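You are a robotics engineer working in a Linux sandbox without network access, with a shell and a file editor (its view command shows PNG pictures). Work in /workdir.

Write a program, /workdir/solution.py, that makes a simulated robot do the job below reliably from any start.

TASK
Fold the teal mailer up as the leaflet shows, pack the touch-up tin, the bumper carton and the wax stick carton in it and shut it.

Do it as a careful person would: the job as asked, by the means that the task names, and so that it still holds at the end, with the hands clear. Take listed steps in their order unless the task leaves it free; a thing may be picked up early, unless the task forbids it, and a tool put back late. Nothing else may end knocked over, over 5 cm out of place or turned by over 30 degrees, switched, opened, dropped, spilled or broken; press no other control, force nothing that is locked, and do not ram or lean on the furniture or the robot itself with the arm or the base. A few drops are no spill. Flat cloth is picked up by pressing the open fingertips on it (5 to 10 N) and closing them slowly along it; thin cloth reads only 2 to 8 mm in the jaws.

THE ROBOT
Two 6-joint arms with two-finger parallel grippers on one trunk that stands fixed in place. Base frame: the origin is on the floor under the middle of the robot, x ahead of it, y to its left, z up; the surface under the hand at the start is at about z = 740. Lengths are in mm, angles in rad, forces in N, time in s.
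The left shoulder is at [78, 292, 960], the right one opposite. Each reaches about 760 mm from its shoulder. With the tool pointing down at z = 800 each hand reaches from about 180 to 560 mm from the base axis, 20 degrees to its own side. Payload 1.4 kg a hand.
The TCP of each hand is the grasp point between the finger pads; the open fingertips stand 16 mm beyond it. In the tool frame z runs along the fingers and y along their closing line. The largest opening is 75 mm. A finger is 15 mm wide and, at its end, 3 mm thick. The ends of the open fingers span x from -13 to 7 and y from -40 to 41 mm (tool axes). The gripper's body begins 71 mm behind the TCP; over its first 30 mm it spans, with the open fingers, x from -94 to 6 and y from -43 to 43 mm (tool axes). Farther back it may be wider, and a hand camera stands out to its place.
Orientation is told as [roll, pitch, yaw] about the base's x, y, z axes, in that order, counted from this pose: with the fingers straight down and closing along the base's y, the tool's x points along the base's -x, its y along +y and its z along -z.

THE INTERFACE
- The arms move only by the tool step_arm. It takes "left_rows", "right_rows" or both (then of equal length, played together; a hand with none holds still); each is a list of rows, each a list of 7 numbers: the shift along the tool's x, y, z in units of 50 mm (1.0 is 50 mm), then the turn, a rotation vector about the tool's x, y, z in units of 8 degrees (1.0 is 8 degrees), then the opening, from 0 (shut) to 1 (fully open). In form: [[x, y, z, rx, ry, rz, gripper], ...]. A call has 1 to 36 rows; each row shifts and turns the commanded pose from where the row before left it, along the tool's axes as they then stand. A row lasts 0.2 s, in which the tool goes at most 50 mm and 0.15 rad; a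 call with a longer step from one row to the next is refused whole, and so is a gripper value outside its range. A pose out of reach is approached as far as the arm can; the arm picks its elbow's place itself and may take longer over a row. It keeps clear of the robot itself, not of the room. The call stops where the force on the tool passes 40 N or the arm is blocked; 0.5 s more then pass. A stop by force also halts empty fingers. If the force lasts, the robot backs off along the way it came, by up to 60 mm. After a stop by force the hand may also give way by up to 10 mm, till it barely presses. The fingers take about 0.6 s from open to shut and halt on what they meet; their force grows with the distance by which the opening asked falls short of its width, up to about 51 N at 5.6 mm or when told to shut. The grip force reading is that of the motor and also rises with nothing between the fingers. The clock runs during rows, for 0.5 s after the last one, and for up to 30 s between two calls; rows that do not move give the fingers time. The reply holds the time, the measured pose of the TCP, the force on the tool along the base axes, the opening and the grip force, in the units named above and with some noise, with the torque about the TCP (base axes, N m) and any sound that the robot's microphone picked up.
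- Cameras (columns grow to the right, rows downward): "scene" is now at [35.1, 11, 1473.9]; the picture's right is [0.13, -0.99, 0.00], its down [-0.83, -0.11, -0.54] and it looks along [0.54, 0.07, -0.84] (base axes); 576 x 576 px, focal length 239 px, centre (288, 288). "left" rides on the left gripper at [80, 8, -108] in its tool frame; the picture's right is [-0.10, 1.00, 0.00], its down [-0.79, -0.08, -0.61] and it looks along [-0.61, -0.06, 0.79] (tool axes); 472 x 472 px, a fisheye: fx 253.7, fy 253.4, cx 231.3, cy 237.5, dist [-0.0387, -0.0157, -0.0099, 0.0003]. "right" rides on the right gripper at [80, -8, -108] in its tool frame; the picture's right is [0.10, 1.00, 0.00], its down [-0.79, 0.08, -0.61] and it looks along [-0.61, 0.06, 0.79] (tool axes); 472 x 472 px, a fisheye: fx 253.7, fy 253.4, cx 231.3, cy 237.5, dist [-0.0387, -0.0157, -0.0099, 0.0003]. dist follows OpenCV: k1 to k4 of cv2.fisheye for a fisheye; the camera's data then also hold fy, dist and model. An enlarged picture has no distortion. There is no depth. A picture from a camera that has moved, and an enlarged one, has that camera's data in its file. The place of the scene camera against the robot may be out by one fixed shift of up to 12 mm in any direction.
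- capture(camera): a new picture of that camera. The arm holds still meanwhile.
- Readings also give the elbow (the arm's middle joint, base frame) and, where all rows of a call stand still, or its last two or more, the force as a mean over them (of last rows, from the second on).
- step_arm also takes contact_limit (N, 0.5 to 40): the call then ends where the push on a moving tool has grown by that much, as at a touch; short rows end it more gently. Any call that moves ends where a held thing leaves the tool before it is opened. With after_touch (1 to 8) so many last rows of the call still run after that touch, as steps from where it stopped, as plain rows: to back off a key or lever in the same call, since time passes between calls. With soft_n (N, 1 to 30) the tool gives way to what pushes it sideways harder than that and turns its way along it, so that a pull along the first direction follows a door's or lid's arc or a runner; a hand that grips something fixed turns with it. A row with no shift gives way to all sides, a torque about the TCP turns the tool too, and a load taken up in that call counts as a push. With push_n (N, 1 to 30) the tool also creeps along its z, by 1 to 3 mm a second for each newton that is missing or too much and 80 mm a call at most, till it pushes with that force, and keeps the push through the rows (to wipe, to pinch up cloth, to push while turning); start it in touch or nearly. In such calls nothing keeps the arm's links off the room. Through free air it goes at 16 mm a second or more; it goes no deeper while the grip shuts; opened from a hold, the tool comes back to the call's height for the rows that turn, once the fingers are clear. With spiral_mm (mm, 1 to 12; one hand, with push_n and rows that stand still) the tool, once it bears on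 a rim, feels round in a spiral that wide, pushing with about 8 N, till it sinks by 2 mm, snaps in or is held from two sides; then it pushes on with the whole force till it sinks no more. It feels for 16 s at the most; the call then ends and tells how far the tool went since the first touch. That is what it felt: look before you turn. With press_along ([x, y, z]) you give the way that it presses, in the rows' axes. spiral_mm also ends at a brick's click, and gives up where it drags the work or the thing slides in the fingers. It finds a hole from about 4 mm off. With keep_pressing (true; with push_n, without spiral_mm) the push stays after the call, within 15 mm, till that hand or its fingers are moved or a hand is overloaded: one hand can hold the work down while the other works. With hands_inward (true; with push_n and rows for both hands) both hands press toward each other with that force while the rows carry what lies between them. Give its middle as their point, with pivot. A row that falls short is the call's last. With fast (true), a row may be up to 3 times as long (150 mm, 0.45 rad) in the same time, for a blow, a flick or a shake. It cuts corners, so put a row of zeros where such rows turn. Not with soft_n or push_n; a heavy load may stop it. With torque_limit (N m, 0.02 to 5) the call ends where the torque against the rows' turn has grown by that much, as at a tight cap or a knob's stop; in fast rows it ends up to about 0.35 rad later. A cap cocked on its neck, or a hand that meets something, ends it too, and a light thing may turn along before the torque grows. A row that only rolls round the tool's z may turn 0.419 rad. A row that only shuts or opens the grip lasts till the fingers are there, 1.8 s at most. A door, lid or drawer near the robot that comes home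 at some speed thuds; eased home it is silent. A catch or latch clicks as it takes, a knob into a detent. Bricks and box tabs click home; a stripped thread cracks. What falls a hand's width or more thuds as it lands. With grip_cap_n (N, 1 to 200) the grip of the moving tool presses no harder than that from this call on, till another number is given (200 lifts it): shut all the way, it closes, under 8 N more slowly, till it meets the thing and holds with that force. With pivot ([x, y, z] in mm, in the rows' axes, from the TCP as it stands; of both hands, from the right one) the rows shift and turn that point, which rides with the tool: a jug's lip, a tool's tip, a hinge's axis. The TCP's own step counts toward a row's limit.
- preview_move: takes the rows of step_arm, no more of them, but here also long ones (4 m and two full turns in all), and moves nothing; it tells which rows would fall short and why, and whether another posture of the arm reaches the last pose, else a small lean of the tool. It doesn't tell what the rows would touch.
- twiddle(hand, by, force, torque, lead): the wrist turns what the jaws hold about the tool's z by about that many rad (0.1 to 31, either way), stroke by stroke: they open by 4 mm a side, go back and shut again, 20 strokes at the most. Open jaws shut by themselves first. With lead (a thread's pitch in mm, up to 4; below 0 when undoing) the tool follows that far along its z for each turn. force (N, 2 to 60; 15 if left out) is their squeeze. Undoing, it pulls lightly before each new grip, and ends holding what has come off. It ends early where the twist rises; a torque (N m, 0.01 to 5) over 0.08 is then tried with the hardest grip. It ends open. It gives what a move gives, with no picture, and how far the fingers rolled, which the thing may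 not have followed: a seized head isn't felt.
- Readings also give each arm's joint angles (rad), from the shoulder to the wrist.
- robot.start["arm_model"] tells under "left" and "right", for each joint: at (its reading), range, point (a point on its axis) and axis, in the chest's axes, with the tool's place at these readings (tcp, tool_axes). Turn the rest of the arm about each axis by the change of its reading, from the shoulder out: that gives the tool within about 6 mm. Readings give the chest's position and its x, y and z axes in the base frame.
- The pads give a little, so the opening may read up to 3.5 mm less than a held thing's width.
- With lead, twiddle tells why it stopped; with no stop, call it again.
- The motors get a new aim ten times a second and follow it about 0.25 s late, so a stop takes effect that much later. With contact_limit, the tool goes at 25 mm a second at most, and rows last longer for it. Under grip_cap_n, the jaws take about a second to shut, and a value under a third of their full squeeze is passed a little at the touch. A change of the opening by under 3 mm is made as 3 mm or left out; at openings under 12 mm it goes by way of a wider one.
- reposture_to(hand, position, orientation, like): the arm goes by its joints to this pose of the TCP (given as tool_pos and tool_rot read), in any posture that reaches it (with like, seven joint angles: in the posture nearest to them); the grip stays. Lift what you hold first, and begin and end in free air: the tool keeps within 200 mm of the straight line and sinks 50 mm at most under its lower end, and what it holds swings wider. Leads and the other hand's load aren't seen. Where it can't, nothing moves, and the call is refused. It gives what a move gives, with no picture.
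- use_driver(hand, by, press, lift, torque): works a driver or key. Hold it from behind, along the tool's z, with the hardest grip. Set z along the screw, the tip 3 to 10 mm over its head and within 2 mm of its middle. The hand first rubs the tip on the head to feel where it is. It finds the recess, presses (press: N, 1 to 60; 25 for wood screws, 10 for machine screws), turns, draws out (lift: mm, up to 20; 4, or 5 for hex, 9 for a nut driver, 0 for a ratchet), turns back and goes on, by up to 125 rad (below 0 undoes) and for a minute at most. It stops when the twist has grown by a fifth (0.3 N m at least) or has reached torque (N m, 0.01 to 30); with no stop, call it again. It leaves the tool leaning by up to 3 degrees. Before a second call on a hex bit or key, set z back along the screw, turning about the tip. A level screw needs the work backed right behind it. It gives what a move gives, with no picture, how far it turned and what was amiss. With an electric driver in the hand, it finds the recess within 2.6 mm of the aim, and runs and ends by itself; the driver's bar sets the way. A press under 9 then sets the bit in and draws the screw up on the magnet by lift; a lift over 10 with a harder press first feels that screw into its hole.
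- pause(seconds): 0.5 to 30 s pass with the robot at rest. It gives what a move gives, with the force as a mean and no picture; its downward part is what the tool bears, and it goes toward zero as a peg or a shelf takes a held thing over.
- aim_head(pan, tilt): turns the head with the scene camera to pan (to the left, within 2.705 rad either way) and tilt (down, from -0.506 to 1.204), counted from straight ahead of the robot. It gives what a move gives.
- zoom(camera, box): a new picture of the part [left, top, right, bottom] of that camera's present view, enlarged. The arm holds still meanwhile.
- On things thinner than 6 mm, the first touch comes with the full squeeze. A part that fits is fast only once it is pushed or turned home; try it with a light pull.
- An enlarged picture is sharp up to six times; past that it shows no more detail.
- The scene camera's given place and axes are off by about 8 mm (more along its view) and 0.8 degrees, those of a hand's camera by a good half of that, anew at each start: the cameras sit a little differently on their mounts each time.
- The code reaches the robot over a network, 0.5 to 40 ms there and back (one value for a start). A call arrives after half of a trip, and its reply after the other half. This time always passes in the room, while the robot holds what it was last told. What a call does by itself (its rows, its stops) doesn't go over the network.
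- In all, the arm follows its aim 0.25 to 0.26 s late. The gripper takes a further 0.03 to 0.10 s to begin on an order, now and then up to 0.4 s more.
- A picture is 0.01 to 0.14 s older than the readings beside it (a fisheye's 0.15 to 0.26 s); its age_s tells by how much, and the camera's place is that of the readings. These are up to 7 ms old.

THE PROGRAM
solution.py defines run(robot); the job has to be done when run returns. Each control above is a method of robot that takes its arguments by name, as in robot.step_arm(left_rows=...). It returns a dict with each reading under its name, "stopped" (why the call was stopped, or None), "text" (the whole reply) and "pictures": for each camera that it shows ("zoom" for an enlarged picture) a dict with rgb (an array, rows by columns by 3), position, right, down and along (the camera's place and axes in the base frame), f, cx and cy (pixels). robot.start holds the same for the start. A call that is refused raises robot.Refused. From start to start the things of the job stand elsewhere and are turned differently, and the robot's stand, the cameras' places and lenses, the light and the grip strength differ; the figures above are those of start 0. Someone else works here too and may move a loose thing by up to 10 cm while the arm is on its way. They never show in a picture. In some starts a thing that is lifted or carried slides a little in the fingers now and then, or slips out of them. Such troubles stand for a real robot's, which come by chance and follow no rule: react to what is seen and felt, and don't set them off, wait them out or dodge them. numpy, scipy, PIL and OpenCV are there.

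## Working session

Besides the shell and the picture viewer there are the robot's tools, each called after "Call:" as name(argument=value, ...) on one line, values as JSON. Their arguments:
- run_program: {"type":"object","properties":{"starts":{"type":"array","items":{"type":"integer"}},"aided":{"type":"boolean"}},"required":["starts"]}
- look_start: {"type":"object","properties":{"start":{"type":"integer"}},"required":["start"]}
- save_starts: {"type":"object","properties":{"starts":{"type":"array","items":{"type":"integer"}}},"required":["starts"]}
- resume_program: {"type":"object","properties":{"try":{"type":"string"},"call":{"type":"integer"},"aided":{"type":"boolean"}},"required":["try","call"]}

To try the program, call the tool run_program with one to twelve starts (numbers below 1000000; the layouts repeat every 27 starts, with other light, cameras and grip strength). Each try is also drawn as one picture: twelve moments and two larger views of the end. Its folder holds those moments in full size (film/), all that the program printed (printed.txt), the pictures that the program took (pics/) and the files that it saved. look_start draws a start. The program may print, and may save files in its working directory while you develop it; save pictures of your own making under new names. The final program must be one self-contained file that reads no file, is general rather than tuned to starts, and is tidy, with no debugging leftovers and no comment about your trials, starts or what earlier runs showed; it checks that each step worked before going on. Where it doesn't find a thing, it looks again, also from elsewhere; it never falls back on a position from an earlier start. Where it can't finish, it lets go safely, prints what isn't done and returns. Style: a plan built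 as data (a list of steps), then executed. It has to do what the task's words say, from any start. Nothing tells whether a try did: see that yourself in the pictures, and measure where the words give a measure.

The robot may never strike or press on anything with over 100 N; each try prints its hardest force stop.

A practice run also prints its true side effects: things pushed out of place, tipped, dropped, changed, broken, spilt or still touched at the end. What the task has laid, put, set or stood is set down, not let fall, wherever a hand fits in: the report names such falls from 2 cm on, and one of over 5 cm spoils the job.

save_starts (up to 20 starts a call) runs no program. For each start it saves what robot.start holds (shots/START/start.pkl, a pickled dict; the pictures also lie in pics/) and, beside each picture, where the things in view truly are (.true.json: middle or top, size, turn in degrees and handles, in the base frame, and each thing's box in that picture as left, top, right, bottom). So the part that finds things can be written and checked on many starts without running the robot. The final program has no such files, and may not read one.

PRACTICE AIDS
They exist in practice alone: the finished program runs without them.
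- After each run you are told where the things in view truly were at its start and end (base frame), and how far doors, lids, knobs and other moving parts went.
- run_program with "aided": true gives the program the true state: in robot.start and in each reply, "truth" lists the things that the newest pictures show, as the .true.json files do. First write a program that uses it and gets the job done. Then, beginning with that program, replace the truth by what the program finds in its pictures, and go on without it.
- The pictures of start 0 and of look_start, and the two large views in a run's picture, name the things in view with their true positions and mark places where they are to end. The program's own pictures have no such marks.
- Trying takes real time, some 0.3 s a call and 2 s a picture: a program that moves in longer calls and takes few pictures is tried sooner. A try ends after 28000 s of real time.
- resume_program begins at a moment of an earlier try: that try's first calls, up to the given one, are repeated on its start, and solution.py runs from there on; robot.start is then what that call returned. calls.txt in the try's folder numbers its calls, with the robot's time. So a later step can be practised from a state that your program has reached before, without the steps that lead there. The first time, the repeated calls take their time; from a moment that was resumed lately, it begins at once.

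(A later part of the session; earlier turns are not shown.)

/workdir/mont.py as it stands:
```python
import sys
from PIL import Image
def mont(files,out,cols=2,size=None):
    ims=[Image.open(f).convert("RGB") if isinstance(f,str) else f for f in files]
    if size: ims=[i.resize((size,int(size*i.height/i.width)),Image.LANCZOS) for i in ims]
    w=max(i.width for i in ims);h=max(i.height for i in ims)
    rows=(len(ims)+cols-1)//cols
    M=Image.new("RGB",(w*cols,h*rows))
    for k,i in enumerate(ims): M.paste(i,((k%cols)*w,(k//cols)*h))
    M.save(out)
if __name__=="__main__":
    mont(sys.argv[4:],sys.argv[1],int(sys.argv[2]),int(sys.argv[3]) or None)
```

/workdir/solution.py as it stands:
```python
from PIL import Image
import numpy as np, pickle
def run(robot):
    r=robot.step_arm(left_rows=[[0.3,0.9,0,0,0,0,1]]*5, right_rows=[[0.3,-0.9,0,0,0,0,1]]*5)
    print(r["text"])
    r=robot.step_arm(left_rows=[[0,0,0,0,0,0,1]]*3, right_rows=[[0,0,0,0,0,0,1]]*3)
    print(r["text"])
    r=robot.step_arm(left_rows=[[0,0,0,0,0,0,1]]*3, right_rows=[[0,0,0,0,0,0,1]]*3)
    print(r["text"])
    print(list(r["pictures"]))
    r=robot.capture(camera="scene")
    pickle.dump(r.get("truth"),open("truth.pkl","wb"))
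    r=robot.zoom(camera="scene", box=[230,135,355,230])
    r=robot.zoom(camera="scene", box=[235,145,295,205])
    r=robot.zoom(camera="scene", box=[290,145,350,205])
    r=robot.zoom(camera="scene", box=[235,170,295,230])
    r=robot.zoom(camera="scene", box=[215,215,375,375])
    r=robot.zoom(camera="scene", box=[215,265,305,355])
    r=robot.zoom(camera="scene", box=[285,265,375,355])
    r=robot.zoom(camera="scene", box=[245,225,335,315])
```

View /tmp/a.png

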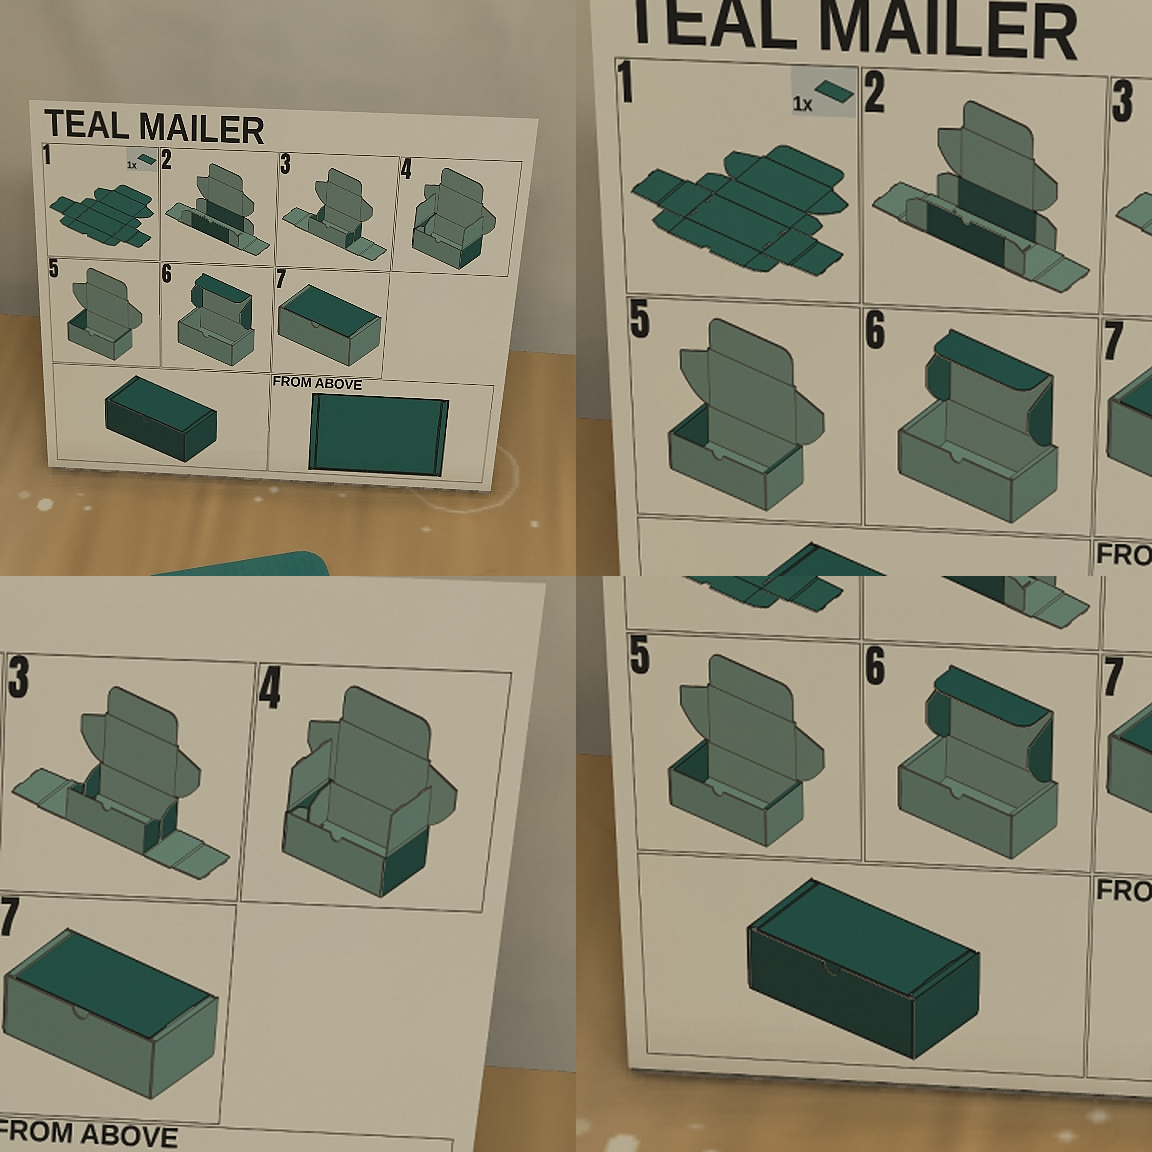

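View /tmp/b.png

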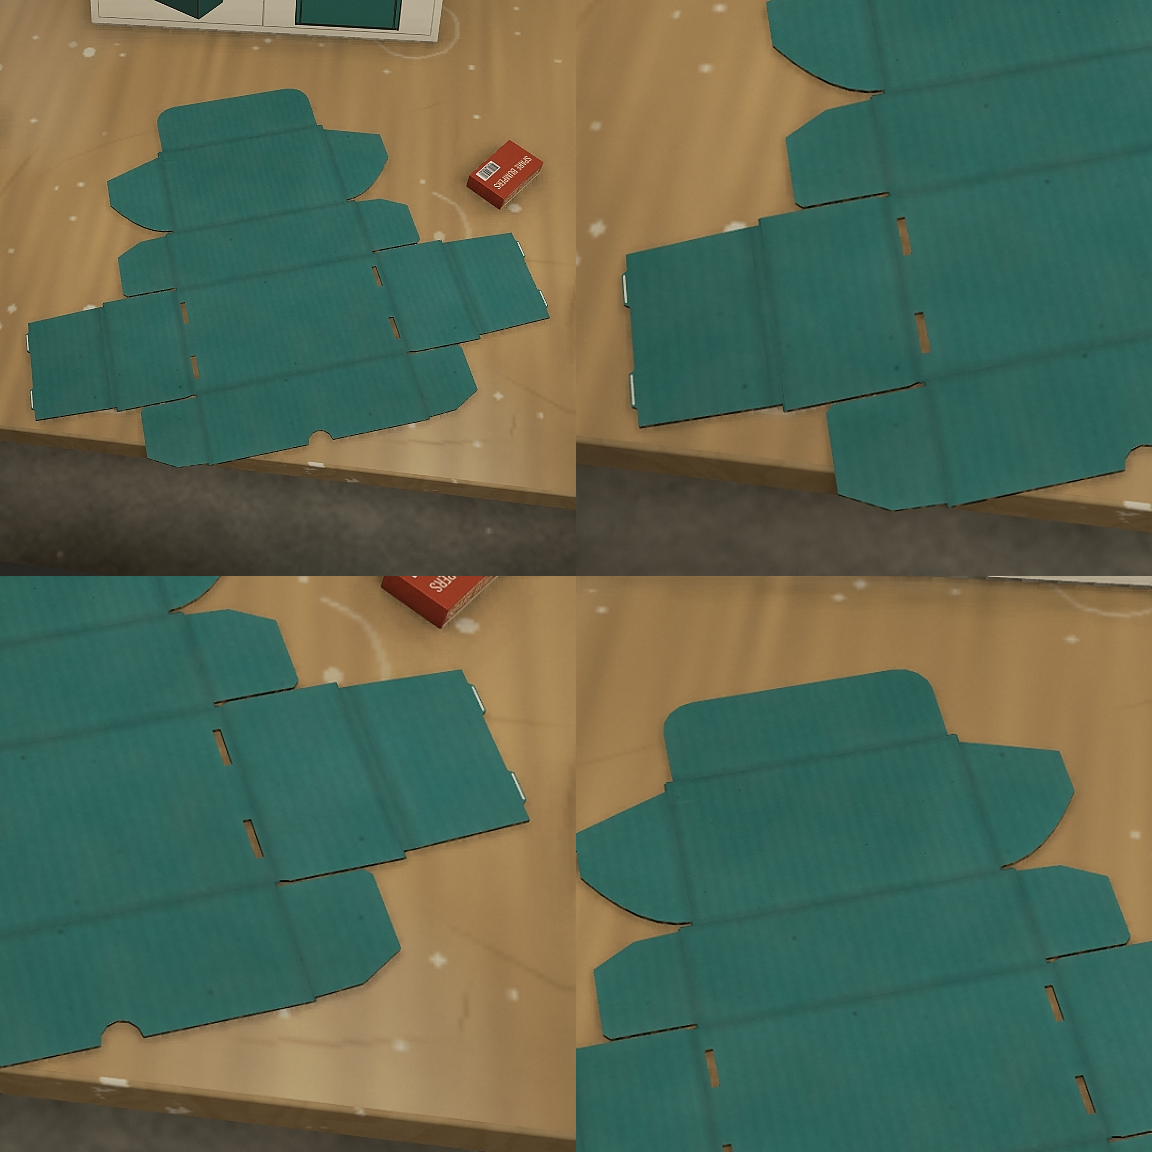

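```bash
cd /workdir; python3 -c "
from mont import mont
from PIL import Image
ims=[Image.open(f'shots/{s}/pics/000_scene.png').crop((120,110,456,400)) for s in range(20)]
mont(ims,'/tmp/a.png',5)
"; python3 -c "
import pickle,numpy as np
for s in range(20):
    st=pickle.load(open(f'/workdir/shots/{s}/start.pkl','rb'))
    p=st['pictures']['scene']
    print(s,st['left_tool_pos'],st['right_tool_pos'],st['chest position'],st['head pan, tilt'],p['f'],p['rgb'].shape,st['pictures']['left']['f'],st['pictures']['left']['rgb'].shape)
"
```

```text
0 [283.2, 180.2, 1000.0] [317.6, -101.2, 950.9] [0.1, 0.0, 960.1] [0.134, 1.0] 239.0 (576, 576, 3) 253.7 (472, 472, 3)
1 [300.6, 143.7, 978.8] [254.6, -472.1, 1016.1] [-0.1, -0.0, 960.0] [0.012, 1.028] 258.0 (576, 576, 3) 253.7 (472, 472, 3)
2 [328.5, 272.1, 1014.3] [373.3, -448.2, 948.9] [-0.1, 0.1, 960.0] [0.211, 1.148] 294.9 (576, 576, 3) 253.7 (472, 472, 3)
3 [301.2, 142.3, 1000.6] [261.0, -76.4, 990.7] [0.1, -0.2, 959.8] [0.049, 1.082] 252.7 (576, 576, 3) 253.7 (472, 472, 3)
4 [292.6, 160.7, 983.6] [254.2, -91.6, 1006.3] [0.1, 0.1, 959.9] [-0.028, 1.08] 243.5 (576, 576, 3) 253.7 (472, 472, 3)
5 [291.6, 269.9, 976.4] [268.6, -20.4, 950.4] [-0.1, -0.0, 960.2] [0.297, 1.114] 266.0 (576, 576, 3) 253.7 (472, 472, 3)
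6 [324.1, 82.9, 950.7] [319.9, -231.3, 984.0] [0.1, 0.0, 960.1] [-0.084, 0.991] 280.2 (576, 576, 3) 253.7 (472, 472, 3)
7 [287.1, 275.1, 978.9] [296.4, -398.5, 973.0] [-0.0, 0.0, 960.1] [0.199, 1.019] 277.0 (576, 576, 3) 253.7 (472, 472, 3)
8 [333.5, 213.3, 992.2] [273.1, -449.2, 1010.2] [0.1, -0.1, 959.9] [0.052, 0.876] 232.9 (576, 576, 3) 253.7 (472, 472, 3)
9 [306.2, 133.2, 974.2] [320.1, -92.4, 949.6] [0.0, -0.0, 960.0] [0.086, 1.093] 235.4 (576, 576, 3) 253.7 (472, 472, 3)
10 [356.2, 171.2, 950.7] [307.8, -124.9, 950.4] [-0.1, -0.1, 960.3] [0.168, 1.096] 224.7 (576, 576, 3) 253.7 (472, 472, 3)
11 [321.8, 80.1, 951.1] [327.7, -217.1, 949.7] [-0.0, 0.1, 959.9] [0.003, 1.072] 252.2 (576, 576, 3) 253.7 (472, 472, 3)
12 [343.1, 195.0, 970.2] [318.8, -87.3, 950.2] [0.1, 0.0, 960.1] [-0.023, 1.009] 227.7 (576, 576, 3) 253.7 (472, 472, 3)
13 [324.6, 228.2, 948.2] [352.4, -487.4, 950.9] [-0.2, 0.2, 960.0] [0.04, 0.977] 236.4 (576, 576, 3) 253.7 (472, 472, 3)
14 [270.7, 39.8, 951.1] [330.8, -261.0, 1012.3] [-0.2, 0.1, 960.1] [-0.15, 0.97] 251.2 (576, 576, 3) 253.7 (472, 472, 3)
15 [318.6, 93.7, 950.8] [348.6, -184.7, 949.6] [-0.1, 0.0, 960.0] [0.0, 1.089] 263.4 (576, 576, 3) 253.7 (472, 472, 3)
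16 [271.2, 40.9, 951.3] [335.6, -267.6, 949.2] [-0.1, 0.0, 960.0] [-0.225, 1.054] 263.8 (576, 576, 3) 253.7 (472, 472, 3)
17 [266.3, 65.1, 1002.3] [333.2, -210.6, 975.9] [0.1, 0.0, 960.1] [-0.206, 1.019] 224.4 (576, 576, 3) 253.7 (472, 472, 3)
18 [268.1, -34.7, 951.9] [279.3, -330.4, 1020.9] [0.1, -0.1, 960.0] [-0.283, 1.077] 214.6 (576, 576, 3) 253.7 (472, 472, 3)
19 [263.0, 75.5, 987.6] [305.1, -249.2, 983.7] [0.1, 0.0, 959.9] [-0.099, 1.014] 256.0 (576, 576, 3) 253.7 (472, 472, 3)
```

View /tmp/a.png

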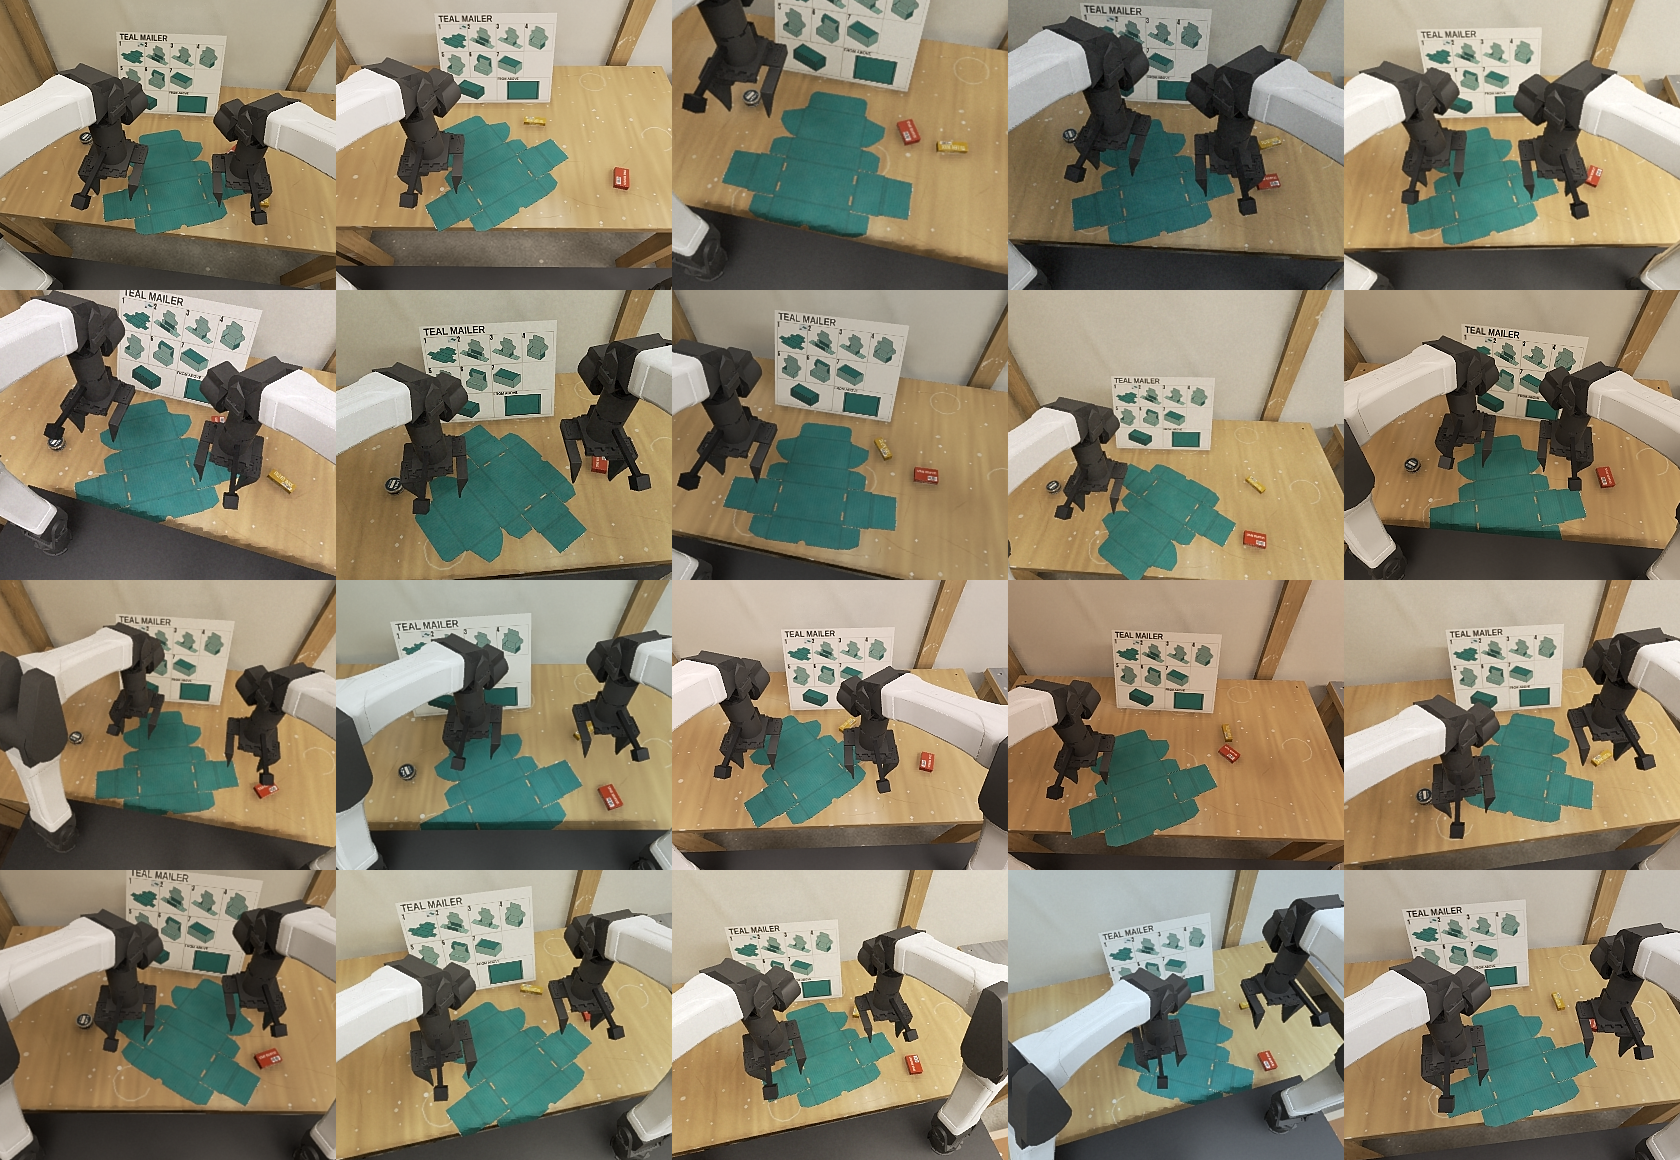

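View /workdir/runs/003_start0/film.png

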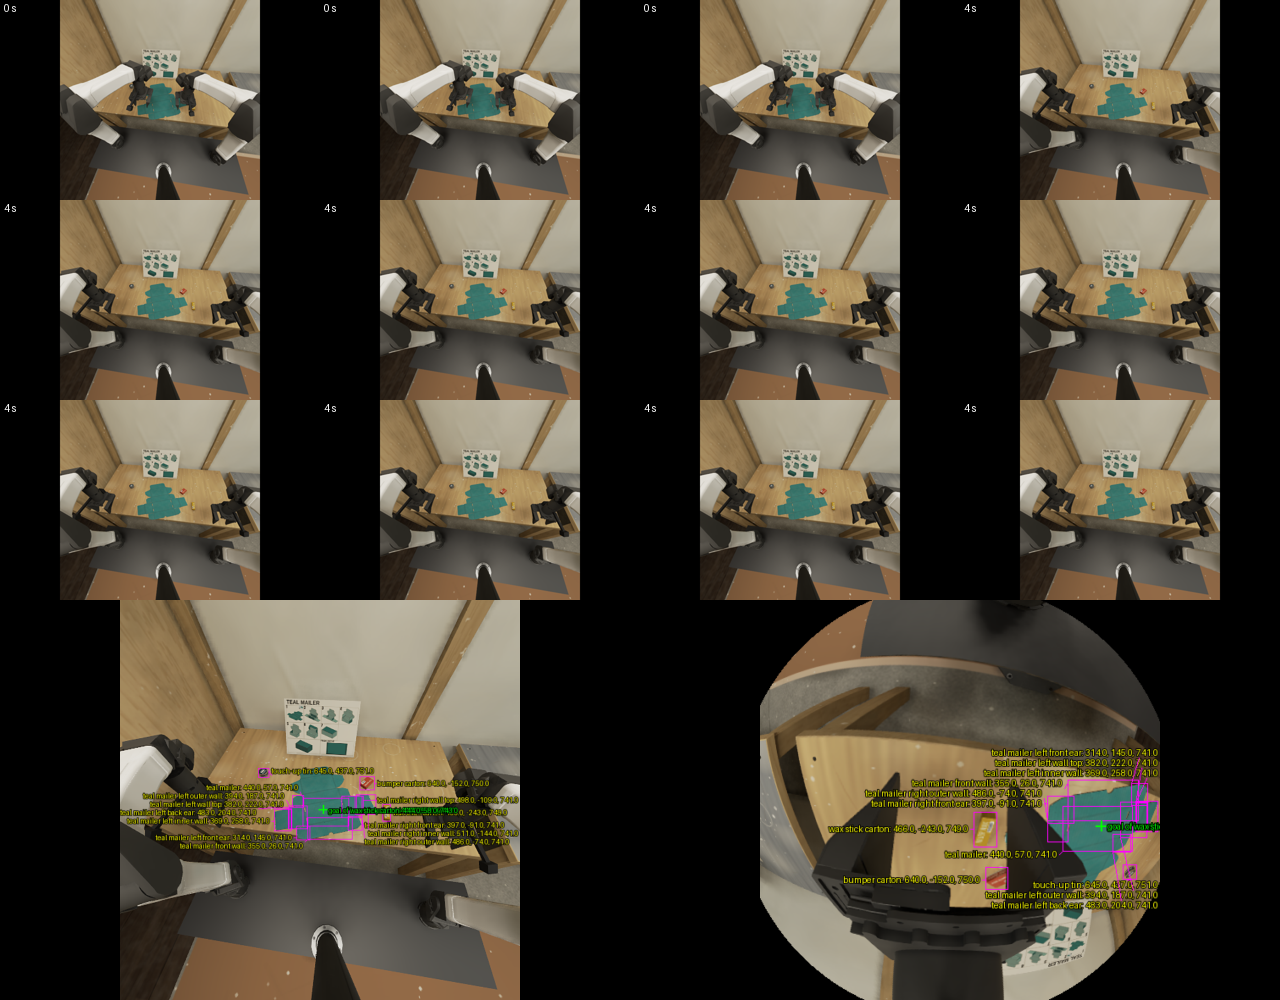

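```bash
cd /workdir; python3 -c "
import importlib
for m in ['mujoco','scipy','cv2','numba','matplotlib','sklearn','skimage','torch','trimesh','pybullet']:
    try:
        x=importlib.import_module(m); print(m,getattr(x,'__version__',''))
    except Exception as e: print(m,'no')
"; which gcc g++ cc
cat > lib0.py <<'E'
import numpy as np, time, pickle, math
from scipy.spatial.transform import Rotation as Rot
from PIL import Image
R0=np.diag([-1.,1.,-1.])
def rpy(r): return Rot.from_euler('xyz',r).as_matrix()@R0
def rz(a): return Rot.from_euler('z',a).as_matrix()
def ry(a): return Rot.from_euler('y',a).as_matrix()
def rx(a): return Rot.from_euler('x',a).as_matrix()
D=np.pi/180
class Bot:
    def __init__(s,robot):
        s.robot=robot; s.r=robot.start
        s.cmd={h:s.pose(h) for h in('left','right')}
        s.g={h:s.r[h+'_finger_gap']/75 for h in('left','right')}
        s.log=[]
    def pose(s,h): return np.array(s.r[h+'_tool_pos'],float),rpy(s.r[h+'_tool_rot'])
    def rows(s,h,way,n):
        p,R=s.cmd[h]; out=[]
        for (p1,R1,g),k in zip(way,n):
            rv=Rot.from_matrix(R.T@R1).as_rotvec()/k; dp=(p1-p)/k
            dR=Rot.from_rotvec(rv).as_matrix()
            for i in range(k):
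                out.append([*(R.T@dp/50),*(rv/(8*D)),g]); R=R@dR
            p=p1
        s.cmd[h]=(p,R); s.g[h]=g
        return [[float(v) for v in r] for r in out]
    def go(s,left=None,right=None,step=35,turn=0.13,hold=0,**kw):
        ways={}
        for h,w in(('left',left),('right',right)):
            if w is None: continue
            if isinstance(w,tuple): w=[w]
            p,R=s.cmd[h]; g=s.g[h]; o=[]
            for x in w:
                x=list(x)+[None]*3
                if x[0] is not None: p=np.array(x[0],float)
                if x[1] is not None: R=x[1]
                if x[2] is not None: g=min(1,max(0,x[2]))
                o.append((p,R,g))
            ways[h]=o
        n=None
        for h,w in ways.items():
            p,R=s.cmd[h]; m=[]
            for p1,R1,g in w:
                m.append(max(1,math.ceil(np.linalg.norm(p1-p)/step),math.ceil(Rot.from_matrix(R.T@R1).magnitude()/turn))); p,R=p1,R1
            n=m if n is None else [max(a,b) for a,b in zip(n,m)]
        rows={h:s.rows(h,w,n) for h,w in ways.items()}
        for h in rows: rows[h]+=[[0,0,0,0,0,0,s.g[h]]]*hold
        N=sum(n)+hold
        for i in range(0,N,36):
            s.r=s.robot.step_arm(**{h+'_rows':rows[h][i:i+36] for h in rows},**kw)
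            if s.r['stopped']:
                print('STOP',s.r['stopped'])
                for h in rows: s.cmd[h]=s.pose(h)
                break
        return s.r
    def show(s,h,tag=''):
        p,R=s.pose(h); c,Rc=s.cmd[h]
        print(tag,h[0],'p',p.round(1),'p-c',(p-c).round(1),'dR',(Rot.from_matrix(R@Rc.T).as_rotvec()/D).round(1),'F',s.r[h+'_wrist_force'],'gap',s.r[h+'_finger_gap'],'t',s.r['clock'])
    def parts(s):
        return {t['name'].replace('teal mailer','m').strip():t for t in s.r.get('truth',[])}
    def ang(s,tag=''):
        P=s.parts(); o=''
        if 'm' in P: o=f"m{P['m']['centre']} {P['m']['yaw']} t{P['m']['tilt']} "
        print(tag,o+' '.join(f"{''.join(w[0] for w in k.split()[1:])}={t['now']:.0f}" for k,t in sorted(P.items()) if 'now' in t))
    def snap(s,name,cam='scene',box=None):
        if box is None: r=s.robot.capture(camera=cam); pic=r['pictures'][cam]
        else: r=s.robot.zoom(camera=cam,box=[float(b) for b in box]); pic=r['pictures']['zoom']
        s.r=r
        Image.fromarray(pic['rgb']).save(name+'.png')
        pickle.dump(dict(pic=pic,r={k:v for k,v in r.items() if k!='pictures'}),open(name+'.pkl','wb'))
        return pic
    def look(s,name,P,half=150):
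        if not hasattr(s,'sc'): s.sc=s.robot.capture(camera='scene')['pictures']['scene']
        c=s.sc; d=np.array(P)-c['position']; z=d@c['along']
        u=c['cx']+c['f']*(d@c['right'])/z; v=c['cy']+c['f']*(d@c['down'])/z; w=c['f']*half/z
        return s.snap(name,'scene',[u-w,v-w,u+w,v+w])
E
cat > e1.py <<'E'
def run(robot):
    b=Bot(robot)
    b.go(left=([230,400,1000],R0),hold=2); b.show('left')
    P=[400,-40,950]
    b.go(right=(P,R0),hold=2); b.show('right'); b.look('g0',[400,-40,1010],130); b.snap('h0','right')
    b.go(right=(P,R0,0),hold=4); b.show('right'); b.look('g1',[400,-40,1010],130); b.snap('h1','right')
    Rs=rx(80*D)@R0
    P=[380,40,1000]
    b.go(right=(P,Rs,0),hold=2); b.show('right'); b.look('g2',[400,-20,1010],130)
    b.go(right=(P,Rs,1),hold=4); b.show('right'); b.look('g3',[400,-20,1010],130)
    Rs=rz(50*D)@ry(-100*D)@R0
    P=[480,40,1000]
    b.go(right=(P,Rs,1),hold=2); b.show('right'); b.look('g4',[440,-10,1010],130)
    b.go(right=(P,Rs,0),hold=4); b.show('right'); b.look('g5',[440,-10,1010],130)
    b.go(right=([400,-300,900],R0,0),hold=2); b.show('right')
    b.go(right=([400,-300,775],R0,0),hold=2); b.show('right')
    for z in (765,760,757,754,751,748,745,742):
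        b.go(right=([400,-300,z],R0,0),hold=2); b.show('right',z)
    for i in range(2):
        b.go(right=(None,),hold=2); b.show('right','still')
    b.go(right=([400,-300,775],R0,0),hold=2); b.show('right'); b.ang()
    b.go(right=([400,-300,740],R0,0),contact_limit=4,step=5); b.show('right'); print(b.r['text'][:300])
    b.go(right=(None,),hold=2); b.show('right','still')
    b.go(right=([400,-300,775],R0,0),hold=2); b.show('right')
E
cat lib0.py e1.py > solution.py
```

```text
mujoco 3.10.0
scipy 1.16.1
cv2 4.12.0
numba no
matplotlib no
sklearn no
skimage no
torch no
trimesh no
pybullet nowhich: no gcc in (/usr/local/sbin:/usr/local/bin:/usr/sbin:/usr/bin:/sbin:/bin)
which: no g++ in (/usr/local/sbin:/usr/local/bin:/usr/sbin:/usr/bin:/sbin:/bin)
which: no cc in (/usr/local/sbin:/usr/local/bin:/usr/sbin:/usr/bin:/sbin:/bin)
```

Call:
run_program(starts=[0], aided=true)

```text
start 0: the program ran to its end; ended at 40 s after 32 calls; force stops 0; side effects: none; picture: runs/004_start0/film.png
truly, at the start (base frame, mm): teal mailer middle [440.0, 57.0, 741.0], turned -71.0 degrees; touch-up tin middle [645.0, 437.0, 751.0], turned 155.0 degrees; teal mailer inside top [444.0, 58.0, 743.0], turned -71.0 degrees; bumper carton middle [640.0, -152.0, 750.0], turned 142.0 degrees; wax stick carton middle [466.0, -243.0, 749.0], turned 179.0 degrees; teal mailer right front ear middle [397.0, -91.0, 741.0], turned to -0.0 degrees (shut 90.0, open 0.0); teal mailer front wall middle [355.0, 26.0, 741.0], turned to 0.0 degrees (shut 90.0, open 0.0); teal mailer left front ear middle [314.0, 145.0, 741.0], turned to -0.0 degrees (shut 90.0, open 0.0); teal mailer right outer wall middle [486.0, -74.0, 741.0], turned to -0.0 degrees (shut 90.0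, open 0.0); teal mailer right wall top middle [498.0, -109.0, 741.0], turned to 0.0 degrees (shut 90.0, open 0.0); teal mailer left wall top middle [382.0, 222.0, 741.0], turned to 0.0 degrees (shut 90.0, open 0.0); teal mailer left outer wall middle [394.0, 187.0, 741.0], turned to -0.0 degrees (shut 90.0, open 0.0); teal mailer left inner wall middle [369.0, 258.0, 741.0], turned to 0.0 degrees (shut 90.0, open 0.0); teal mailer right inner wall middle [511.0, -144.0, 741.0], turned to 0.0 degrees (shut 90.0, open 0.0); teal mailer left back ear middle [483.0, 204.0, 741.0], turned to 0.0 degrees (shut 90.0, open 0.0); teal mailer right back ear middle [566.0, -32.0, 741.0], turned to 0.0 degrees (shut 90.0, open 0.0)
truly, at the end (base frame, mm): teal mailer middle [440.0, 57.0, 741.0], turned -71.0 degrees; touch-up tin middle [645.0, 437.0, 751.0], turned 155.0 degrees; teal mailer inside top [444.0, 58.0, 743.0], turned -71.0 degrees; bumper carton middle [640.0, -152.0, 750.0], turned 142.0 degrees; wax stick carton middle [466.0, -243.0, 749.0], turned 179.0 degrees; teal mailer right inner wall middle [511.0, -144.0, 741.0], turned to 0.0 degrees (shut 90.0, open 0.0); teal mailer right front ear middle [397.0, -91.0, 741.0], turned to -0.0 degrees (shut 90.0, open 0.0); teal mailer right wall top middle [498.0, -109.0, 741.0], turned to 0.0 degrees (shut 90.0, open 0.0); teal mailer right outer wall middle [486.0, -74.0, 741.0], turned to -0.0 degrees (shut 90.0, open 0.0); teal mailer right back ear middle [566.0, -32.0, 741.0], turned to 0.0 degrees (shut 90.0, open 0.0); teal mailer front wall middle [355.0, 26.0, 741.0], turned to 0.0 degrees (shut 90.0, open 0.0); teal mailer left inner wall middle [369.0, 258.0, 741.0], turned to 0.0 degrees (shut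 90.0, open 0.0); teal mailer left wall top middle [382.0, 222.0, 741.0], turned to 0.0 degrees (shut 90.0, open 0.0); teal mailer left front ear middle [314.0, 145.0, 741.0], turned to -0.0 degrees (shut 90.0, open 0.0); teal mailer left outer wall middle [394.0, 187.0, 741.0], turned to -0.0 degrees (shut 90.0, open 0.0); teal mailer right lid wing middle [649.0, 5.0, 741.0], turned to 0.0 degrees (shut 90.0, open 0.0)
truly, parts that move: teal mailer right front ear turns from 90 (shut) to 0 (open) degrees: -0 at the start, -0 to -0 on the way, -0 at the end; teal mailer front wall turns from 90 (shut) to 0 (open) degrees: 0 at the start, 0 to 0 on the way, 0 at the end; teal mailer left front ear turns from 90 (shut) to 0 (open) degrees: -0 at the start, -0 to -0 on the way, -0 at the end; teal mailer right outer wall turns from 90 (shut) to 0 (open) degrees: -0 at the start, -0 to -0 on the way, -0 at the end; teal mailer right wall top turns from 90 (shut) to 0 (open) degrees: 0 at the start, 0 to 0 on the way, 0 at the end; teal mailer left wall top turns from 90 (shut) to 0 (open) degrees: 0 at the start, 0 to 0 on the way, 0 at the end; teal mailer left outer wall turns from 90 (shut) to 0 (open) degrees: -0 at the start, -0 to -0 on the way, -0 at the end; teal mailer left inner wall turns from 90 (shut) to 0 (open) degrees: 0 at the start, 0 to 0 on the way, 0 at the end
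2.6  41.6 999.5] p-c [ 2.6  1.6 -0.5] dR [-0.3 -0.5 -0.7] F [2.0, 1.3, 0.6] gap 75.0 t 11.7
 r p [ 481.8   38.8 1006.9] p-c [ 1.8 -1.2  6.9] dR [0.5 0.2 0.7] F [0.7, -1.5, 3.3] gap 75.0 t 15.6
 r p [ 481.8   38.9 1006.9] p-c [ 1.8 -1.1  6.9] dR [0.6 0.1 0.5] F [-0.4, -1.8, 2.3] gap 0.0 t 17.7
 r p [ 397.2 -294.7  898.7] p-c [-2.8  5.3 -1.3] dR [ 0.9 -0.5 -0.5] F [-6.0, 0.6, -1.3] gap 0.0 t 21.8
 r p [ 403.6 -295.   780.3] p-c [3.6 5.  5.3] dR [ 0.9 -0.6 -0.4] F [1.1, 0.7, 1.8] gap 0.0 t 23.5
765 r p [ 405.4 -295.4  772.6] p-c [5.4 4.6 7.6] dR [ 0.9 -1.1 -0.3] F [1.0, 0.0, 1.8] gap 0.0 t 24.6
760 r p [ 405.9 -295.1  767.5] p-c [5.9 4.9 7.5] dR [ 0.9 -1.1 -0.3] F [0.2, 0.7, 2.8] gap 0.0 t 25.8
757 r p [ 406.5 -295.2  764.5] p-c [6.5 4.8 7.5] dR [ 0.9 -1.1 -0.3] F [0.3, 0.5, 2.7] gap 0.0 t 26.9
754 r p [ 406.5 -295.5  761.3] p-c [6.5 4.5 7.3] dR [ 0.8 -1.  -0.3] F [0.6, 0.4, 2.0] gap 0.0 t 28.0
751 r p [ 406.3 -295.4  758.6] p-c [6.3 4.6 7.6] dR [ 0.8 -1.1 -0.3] F [0.4, 0.5, 2.9] gap 0.0 t 29.1
748 r p [ 406.6 -295.5  755.9] p-c [6.6 4.5 7.9] dR [ 0.8 -1.2 -0.3] F [1.2, 1.0, 2.7] gap 0.0 t 30.2
745 r p [ 406.8 -295.7  754.8] p-c [6.8 4.3 9.8] dR [ 0.8 -1.2 -0.3] F [0.2, 0.1, 5.1] gap 0.0 t 31.4
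742 r p [ 406.8 -295.7  754.6] p-c [ 6.8  4.3 12.6] dR [ 0.8 -1.2 -0.3] F [0.2, 0.5, 7.5] gap 0.0 t 32.5
still r p [ 406.8 -295.7  754.6] p-c [ 6.8  4.3 12.6] dR [ 0.8 -1.2 -0.3] F [-0.5, 0.2, 7.2] gap 0.0 t 33.6
still r p [ 406.8 -295.7  754.6] p-c [ 6.8  4.3 12.6] dR [ 0.8 -1.2 -0.3] F [-1.0, 0.7, 8.1] gap 0.0 t 34.7
 r p [ 397.4 -295.8  763.1] p-c [ -2.6   4.2 -11.9] dR [ 0.8  0.9 -0.3] F [3.4, 0.4, -2.3] gap 0.0 t 35.9
 m[440.0, 57.0, 741.0] -71.0 t0 fw=0 lfe=-0 liw=0 low=-0 lwt=0 rbe=0 rfe=-0 riw=0 rlw=0 row=-0 rwt=0
STOP stopped in row 7 (right hand): the force on the tool changed by as much as was asked; the commanded pose now lies on the row's line, as far along as the tool got
 r p [ 405.3 -294.9  755.2] p-c [0. 0. 0.] dR [0. 0. 0.] F [-0.6, 0.5, 1.8] gap 0.0 t 38.0
clock: 38.0
left_tool_pos: [229.7, 400.9, 1000.1]
left_tool_rot: [0.012, -0.004, 0.007]
left_wrist_force: [0.6, 0.9, -0.1]
left_torque: [0.03, 0.0, 0.03]
left_finger_gap: 75.0
left_gripper_force: 0.1
left_joint angles: [-0.436, -0.14, 0.0, 1.874, 1.398, 1.58, -0.429]
left_elbow: [45.0, 293.1, 1221.2
still r p [ 405.3 -294.9  755.2] p-c [0. 0. 0.] dR [0. 0. 0.] F [0.5, -1.3, 1.4] gap 0.0 t 39.1
 r p [ 396.6 -296.1  764.3] p-c [ -3.4   3.9 -10.7] dR [ 0.6  1.  -0.3] F [2.2, 0.2, -3.5] gap 0.0 t 40.2
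```

```bash
cd /workdir/runs/004_start0; python3 /workdir/mont.py /tmp/a.png 3 0 g0.png g1.png g2.png g3.png g4.png g5.png; python3 /workdir/mont.py /tmp/b.png 2 0 h0.png h1.png; head -5 printed.txt
```

```text
 l p [ 230.4  400.4 1000.3] p-c [0.4 0.4 0.3] dR [ 0.7 -0.2  0.3] F [0.5, -2.1, 0.1] gap 75.0 t 2.4
 r p [400.6 -41.8 953.7] p-c [ 0.6 -1.8  3.7] dR [ 0.6 -1.2  0.6] F [-9.6, -7.2, -3.6] gap 75.0 t 3.9
 r p [400.4 -41.9 953.7] p-c [ 0.4 -1.9  3.7] dR [ 0.6 -1.2  0.6] F [-7.4, -6.0, -2.8] gap 0.0 t 6.1
 r p [ 383.9   41.9 1000.5] p-c [3.9 1.9 0.5] dR [-0.4 -0.6 -0.8] F [3.1, 1.6, 1.5] gap 0.0 t 9.6
 r p [382.6  41.6 999.5] p-c [ 2.6  1.6 -0.5] dR [-0.3 -0.5 -0.7] F [2.0, 1.3, 0.6] gap 75.0 t 11.7
```

View /tmp/a.png

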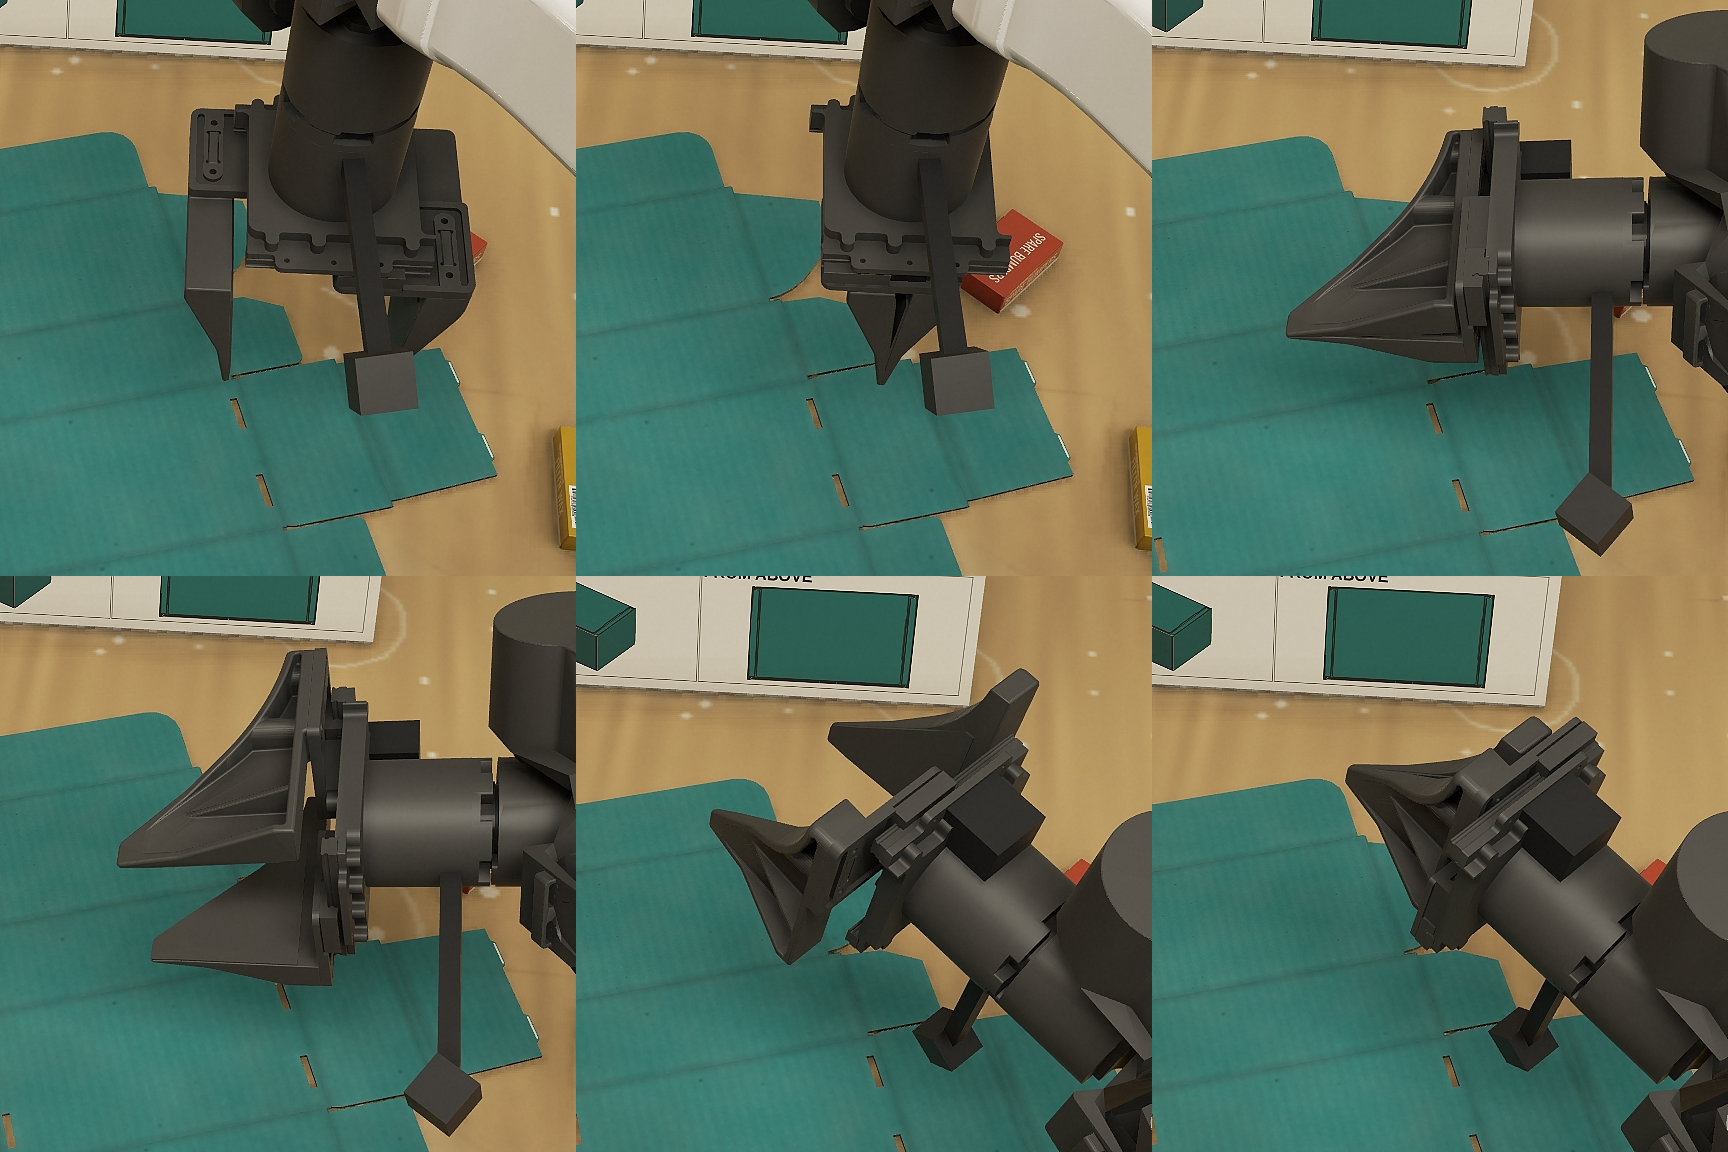

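View /tmp/b.png

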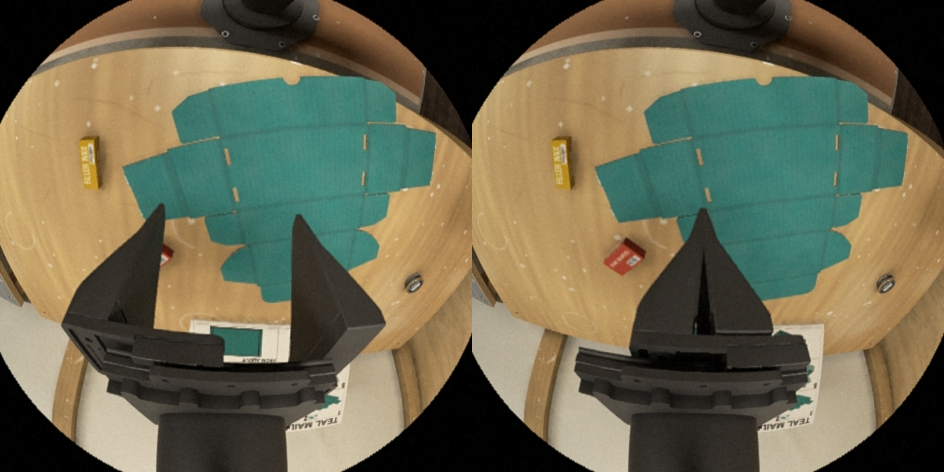

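```bash
cd /workdir; cat > geo1.py <<'E'
import json,numpy as np,collections
acc=collections.defaultdict(list)
for s in range(20):
    th={}
    for c in ['scene','left','right']:
        for t in json.load(open(f'shots/{s}/pics/000_{c}.true.json'))['things']:
            th[t['name']]=t
    m=th['teal mailer']; c=np.array(m['centre'][:2]); a=np.radians(m['yaw'])
    l=th.get('teal mailer left inner wall'); r=th.get('teal mailer right inner wall')
    if l and r:
        d=np.array(r['handles'][0][:2])-l['handles'][0][:2]; a=np.arctan2(d[1],d[0])
    R=np.array([[np.cos(a),np.sin(a)],[-np.sin(a),np.cos(a)]])
    for n,t in th.items():
        if 'pivot' in t:
            acc[n].append([*(R@(t['centre'][:2]-c)),*(R@(t['pivot'][:2]-c)),*(R@(t['handles'][0][:2]-c) if 'handles' in t else [0,0]),*(R@t['axis'][:2]),t['shut_open'][0]])
for n,v in sorted(acc.items()): print(n,len(v),np.mean(v,0).round(1))
E
python3 geo1.py
cat > rect.py <<'E'
import json,numpy as np,cv2
from PIL import Image
def proj(c,P):
    d=P-np.array(c['position']); z=d@np.array(c['along'])
    return np.stack([c['cx']+c['f']*(d@np.array(c['right']))/z,c['cy']+c['f']*(d@np.array(c['down']))/z],-1)
a=np.radians(-70.7); U=np.array([np.cos(a),np.sin(a),0]); V=np.array([-np.sin(a),np.cos(a),0])
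S=2.5
u,v=np.meshgrid(np.arange(-270,270,1/S),np.arange(310,-150,-1/S))
P=np.array([440,57,742.5])+u[...,None]*U+v[...,None]*V
out=np.zeros(u.shape+(3,),np.uint8)
for k in (9,10,11,12):
    c=json.load(open(f'runs/003_start0/pics/{k:03d}_zoom.json')); im=np.array(Image.open(f'runs/003_start0/pics/{k:03d}_zoom.png').convert('RGB'))
    q=proj(c,P).astype(np.float32)-0.5
    w=cv2.remap(im,q[...,0],q[...,1],cv2.INTER_CUBIC)
    m=(q>2).all(-1)&(q<573).all(-1)
    out[m]=w[m]
out=cv2.convertScaleAbs(out,alpha=1.5)
for x in range(-250,251,50):
    cv2.line(out,(int((x+270)*S),0),(int((x+270)*S),12),(255,255,255)); cv2.putText(out,str(x),(int((x+270)*S)-10,25),0,0.4,(255,255,255))
Image.fromarray(out).save('/tmp/a.png')
E
python3 rect.py
```

```text
teal mailer back wall 17 [-0.2 91.1 -0.1 56.5  0.   0.   1.  -0.  90. ]
teal mailer front wall 15 [  0.1 -90.7  -0.2 -56.4   0.    0.   -1.    0.   90. ]
teal mailer left back ear 17 [-125.1   89.5  -99.9   91.5 -144.4   85.7   -0.     1.    90. ]
teal mailer left front ear 16 [-125.   -89.6  -99.9  -91.7 -144.4  -85.7    0.     1.    90. ]
teal mailer left inner wall 16 [-2.131e+02 -1.000e-01 -1.792e+02  1.000e-01 -2.394e+02 -1.000e-01
  0.000e+00  1.000e+00  9.000e+01]
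teal mailer left lid wing 10 [-118.   180.1  -92.4  178.6 -144.2  190.7   -0.     1.    90. ]
teal mailer left outer wall 20 [-1.380e+02 -1.000e-01 -1.034e+02 -1.000e-01  0.000e+00  0.000e+00
  0.000e+00  1.000e+00  9.000e+01]
teal mailer left wall top 19 [-176.    -0.2 -172.2   -0.2    0.     0.     0.     1.    90. ]
teal mailer lid 8 [ -0.3 180.5  -0.3 125.5   0.    0.    1.   -0.   90. ]
teal mailer right back ear 12 [125.2  89.6  99.9  91.7 144.5  85.9  -0.   -1.   90. ]
teal mailer right front ear 16 [125.2 -89.5 100.  -91.6 144.5 -85.6  -0.   -1.   90. ]
teal mailer right inner wall 14 [ 2.130e+02  0.000e+00  1.791e+02  1.000e-01  2.393e+02  0.000e+00
 -0.000e+00 -1.000e+00  9.000e+01]
teal mailer right lid wing 4 [117.8 180.4  92.3 178.9 144.3 190.8  -0.   -1.   90. ]
teal mailer right outer wall 19 [ 1.380e+02  1.000e-01  1.034e+02  0.000e+00  0.000e+00  0.000e+00
 -0.000e+00 -1.000e+00  9.000e+01]
teal mailer right wall top 15 [175.8   0.  172.3   0.    0.    0.   -0.   -1.   90. ]
teal mailer tuck flap 2 [  0.9 266.2   1.4 235.2   1.5 289.6   1.   -0.   90. ]
```

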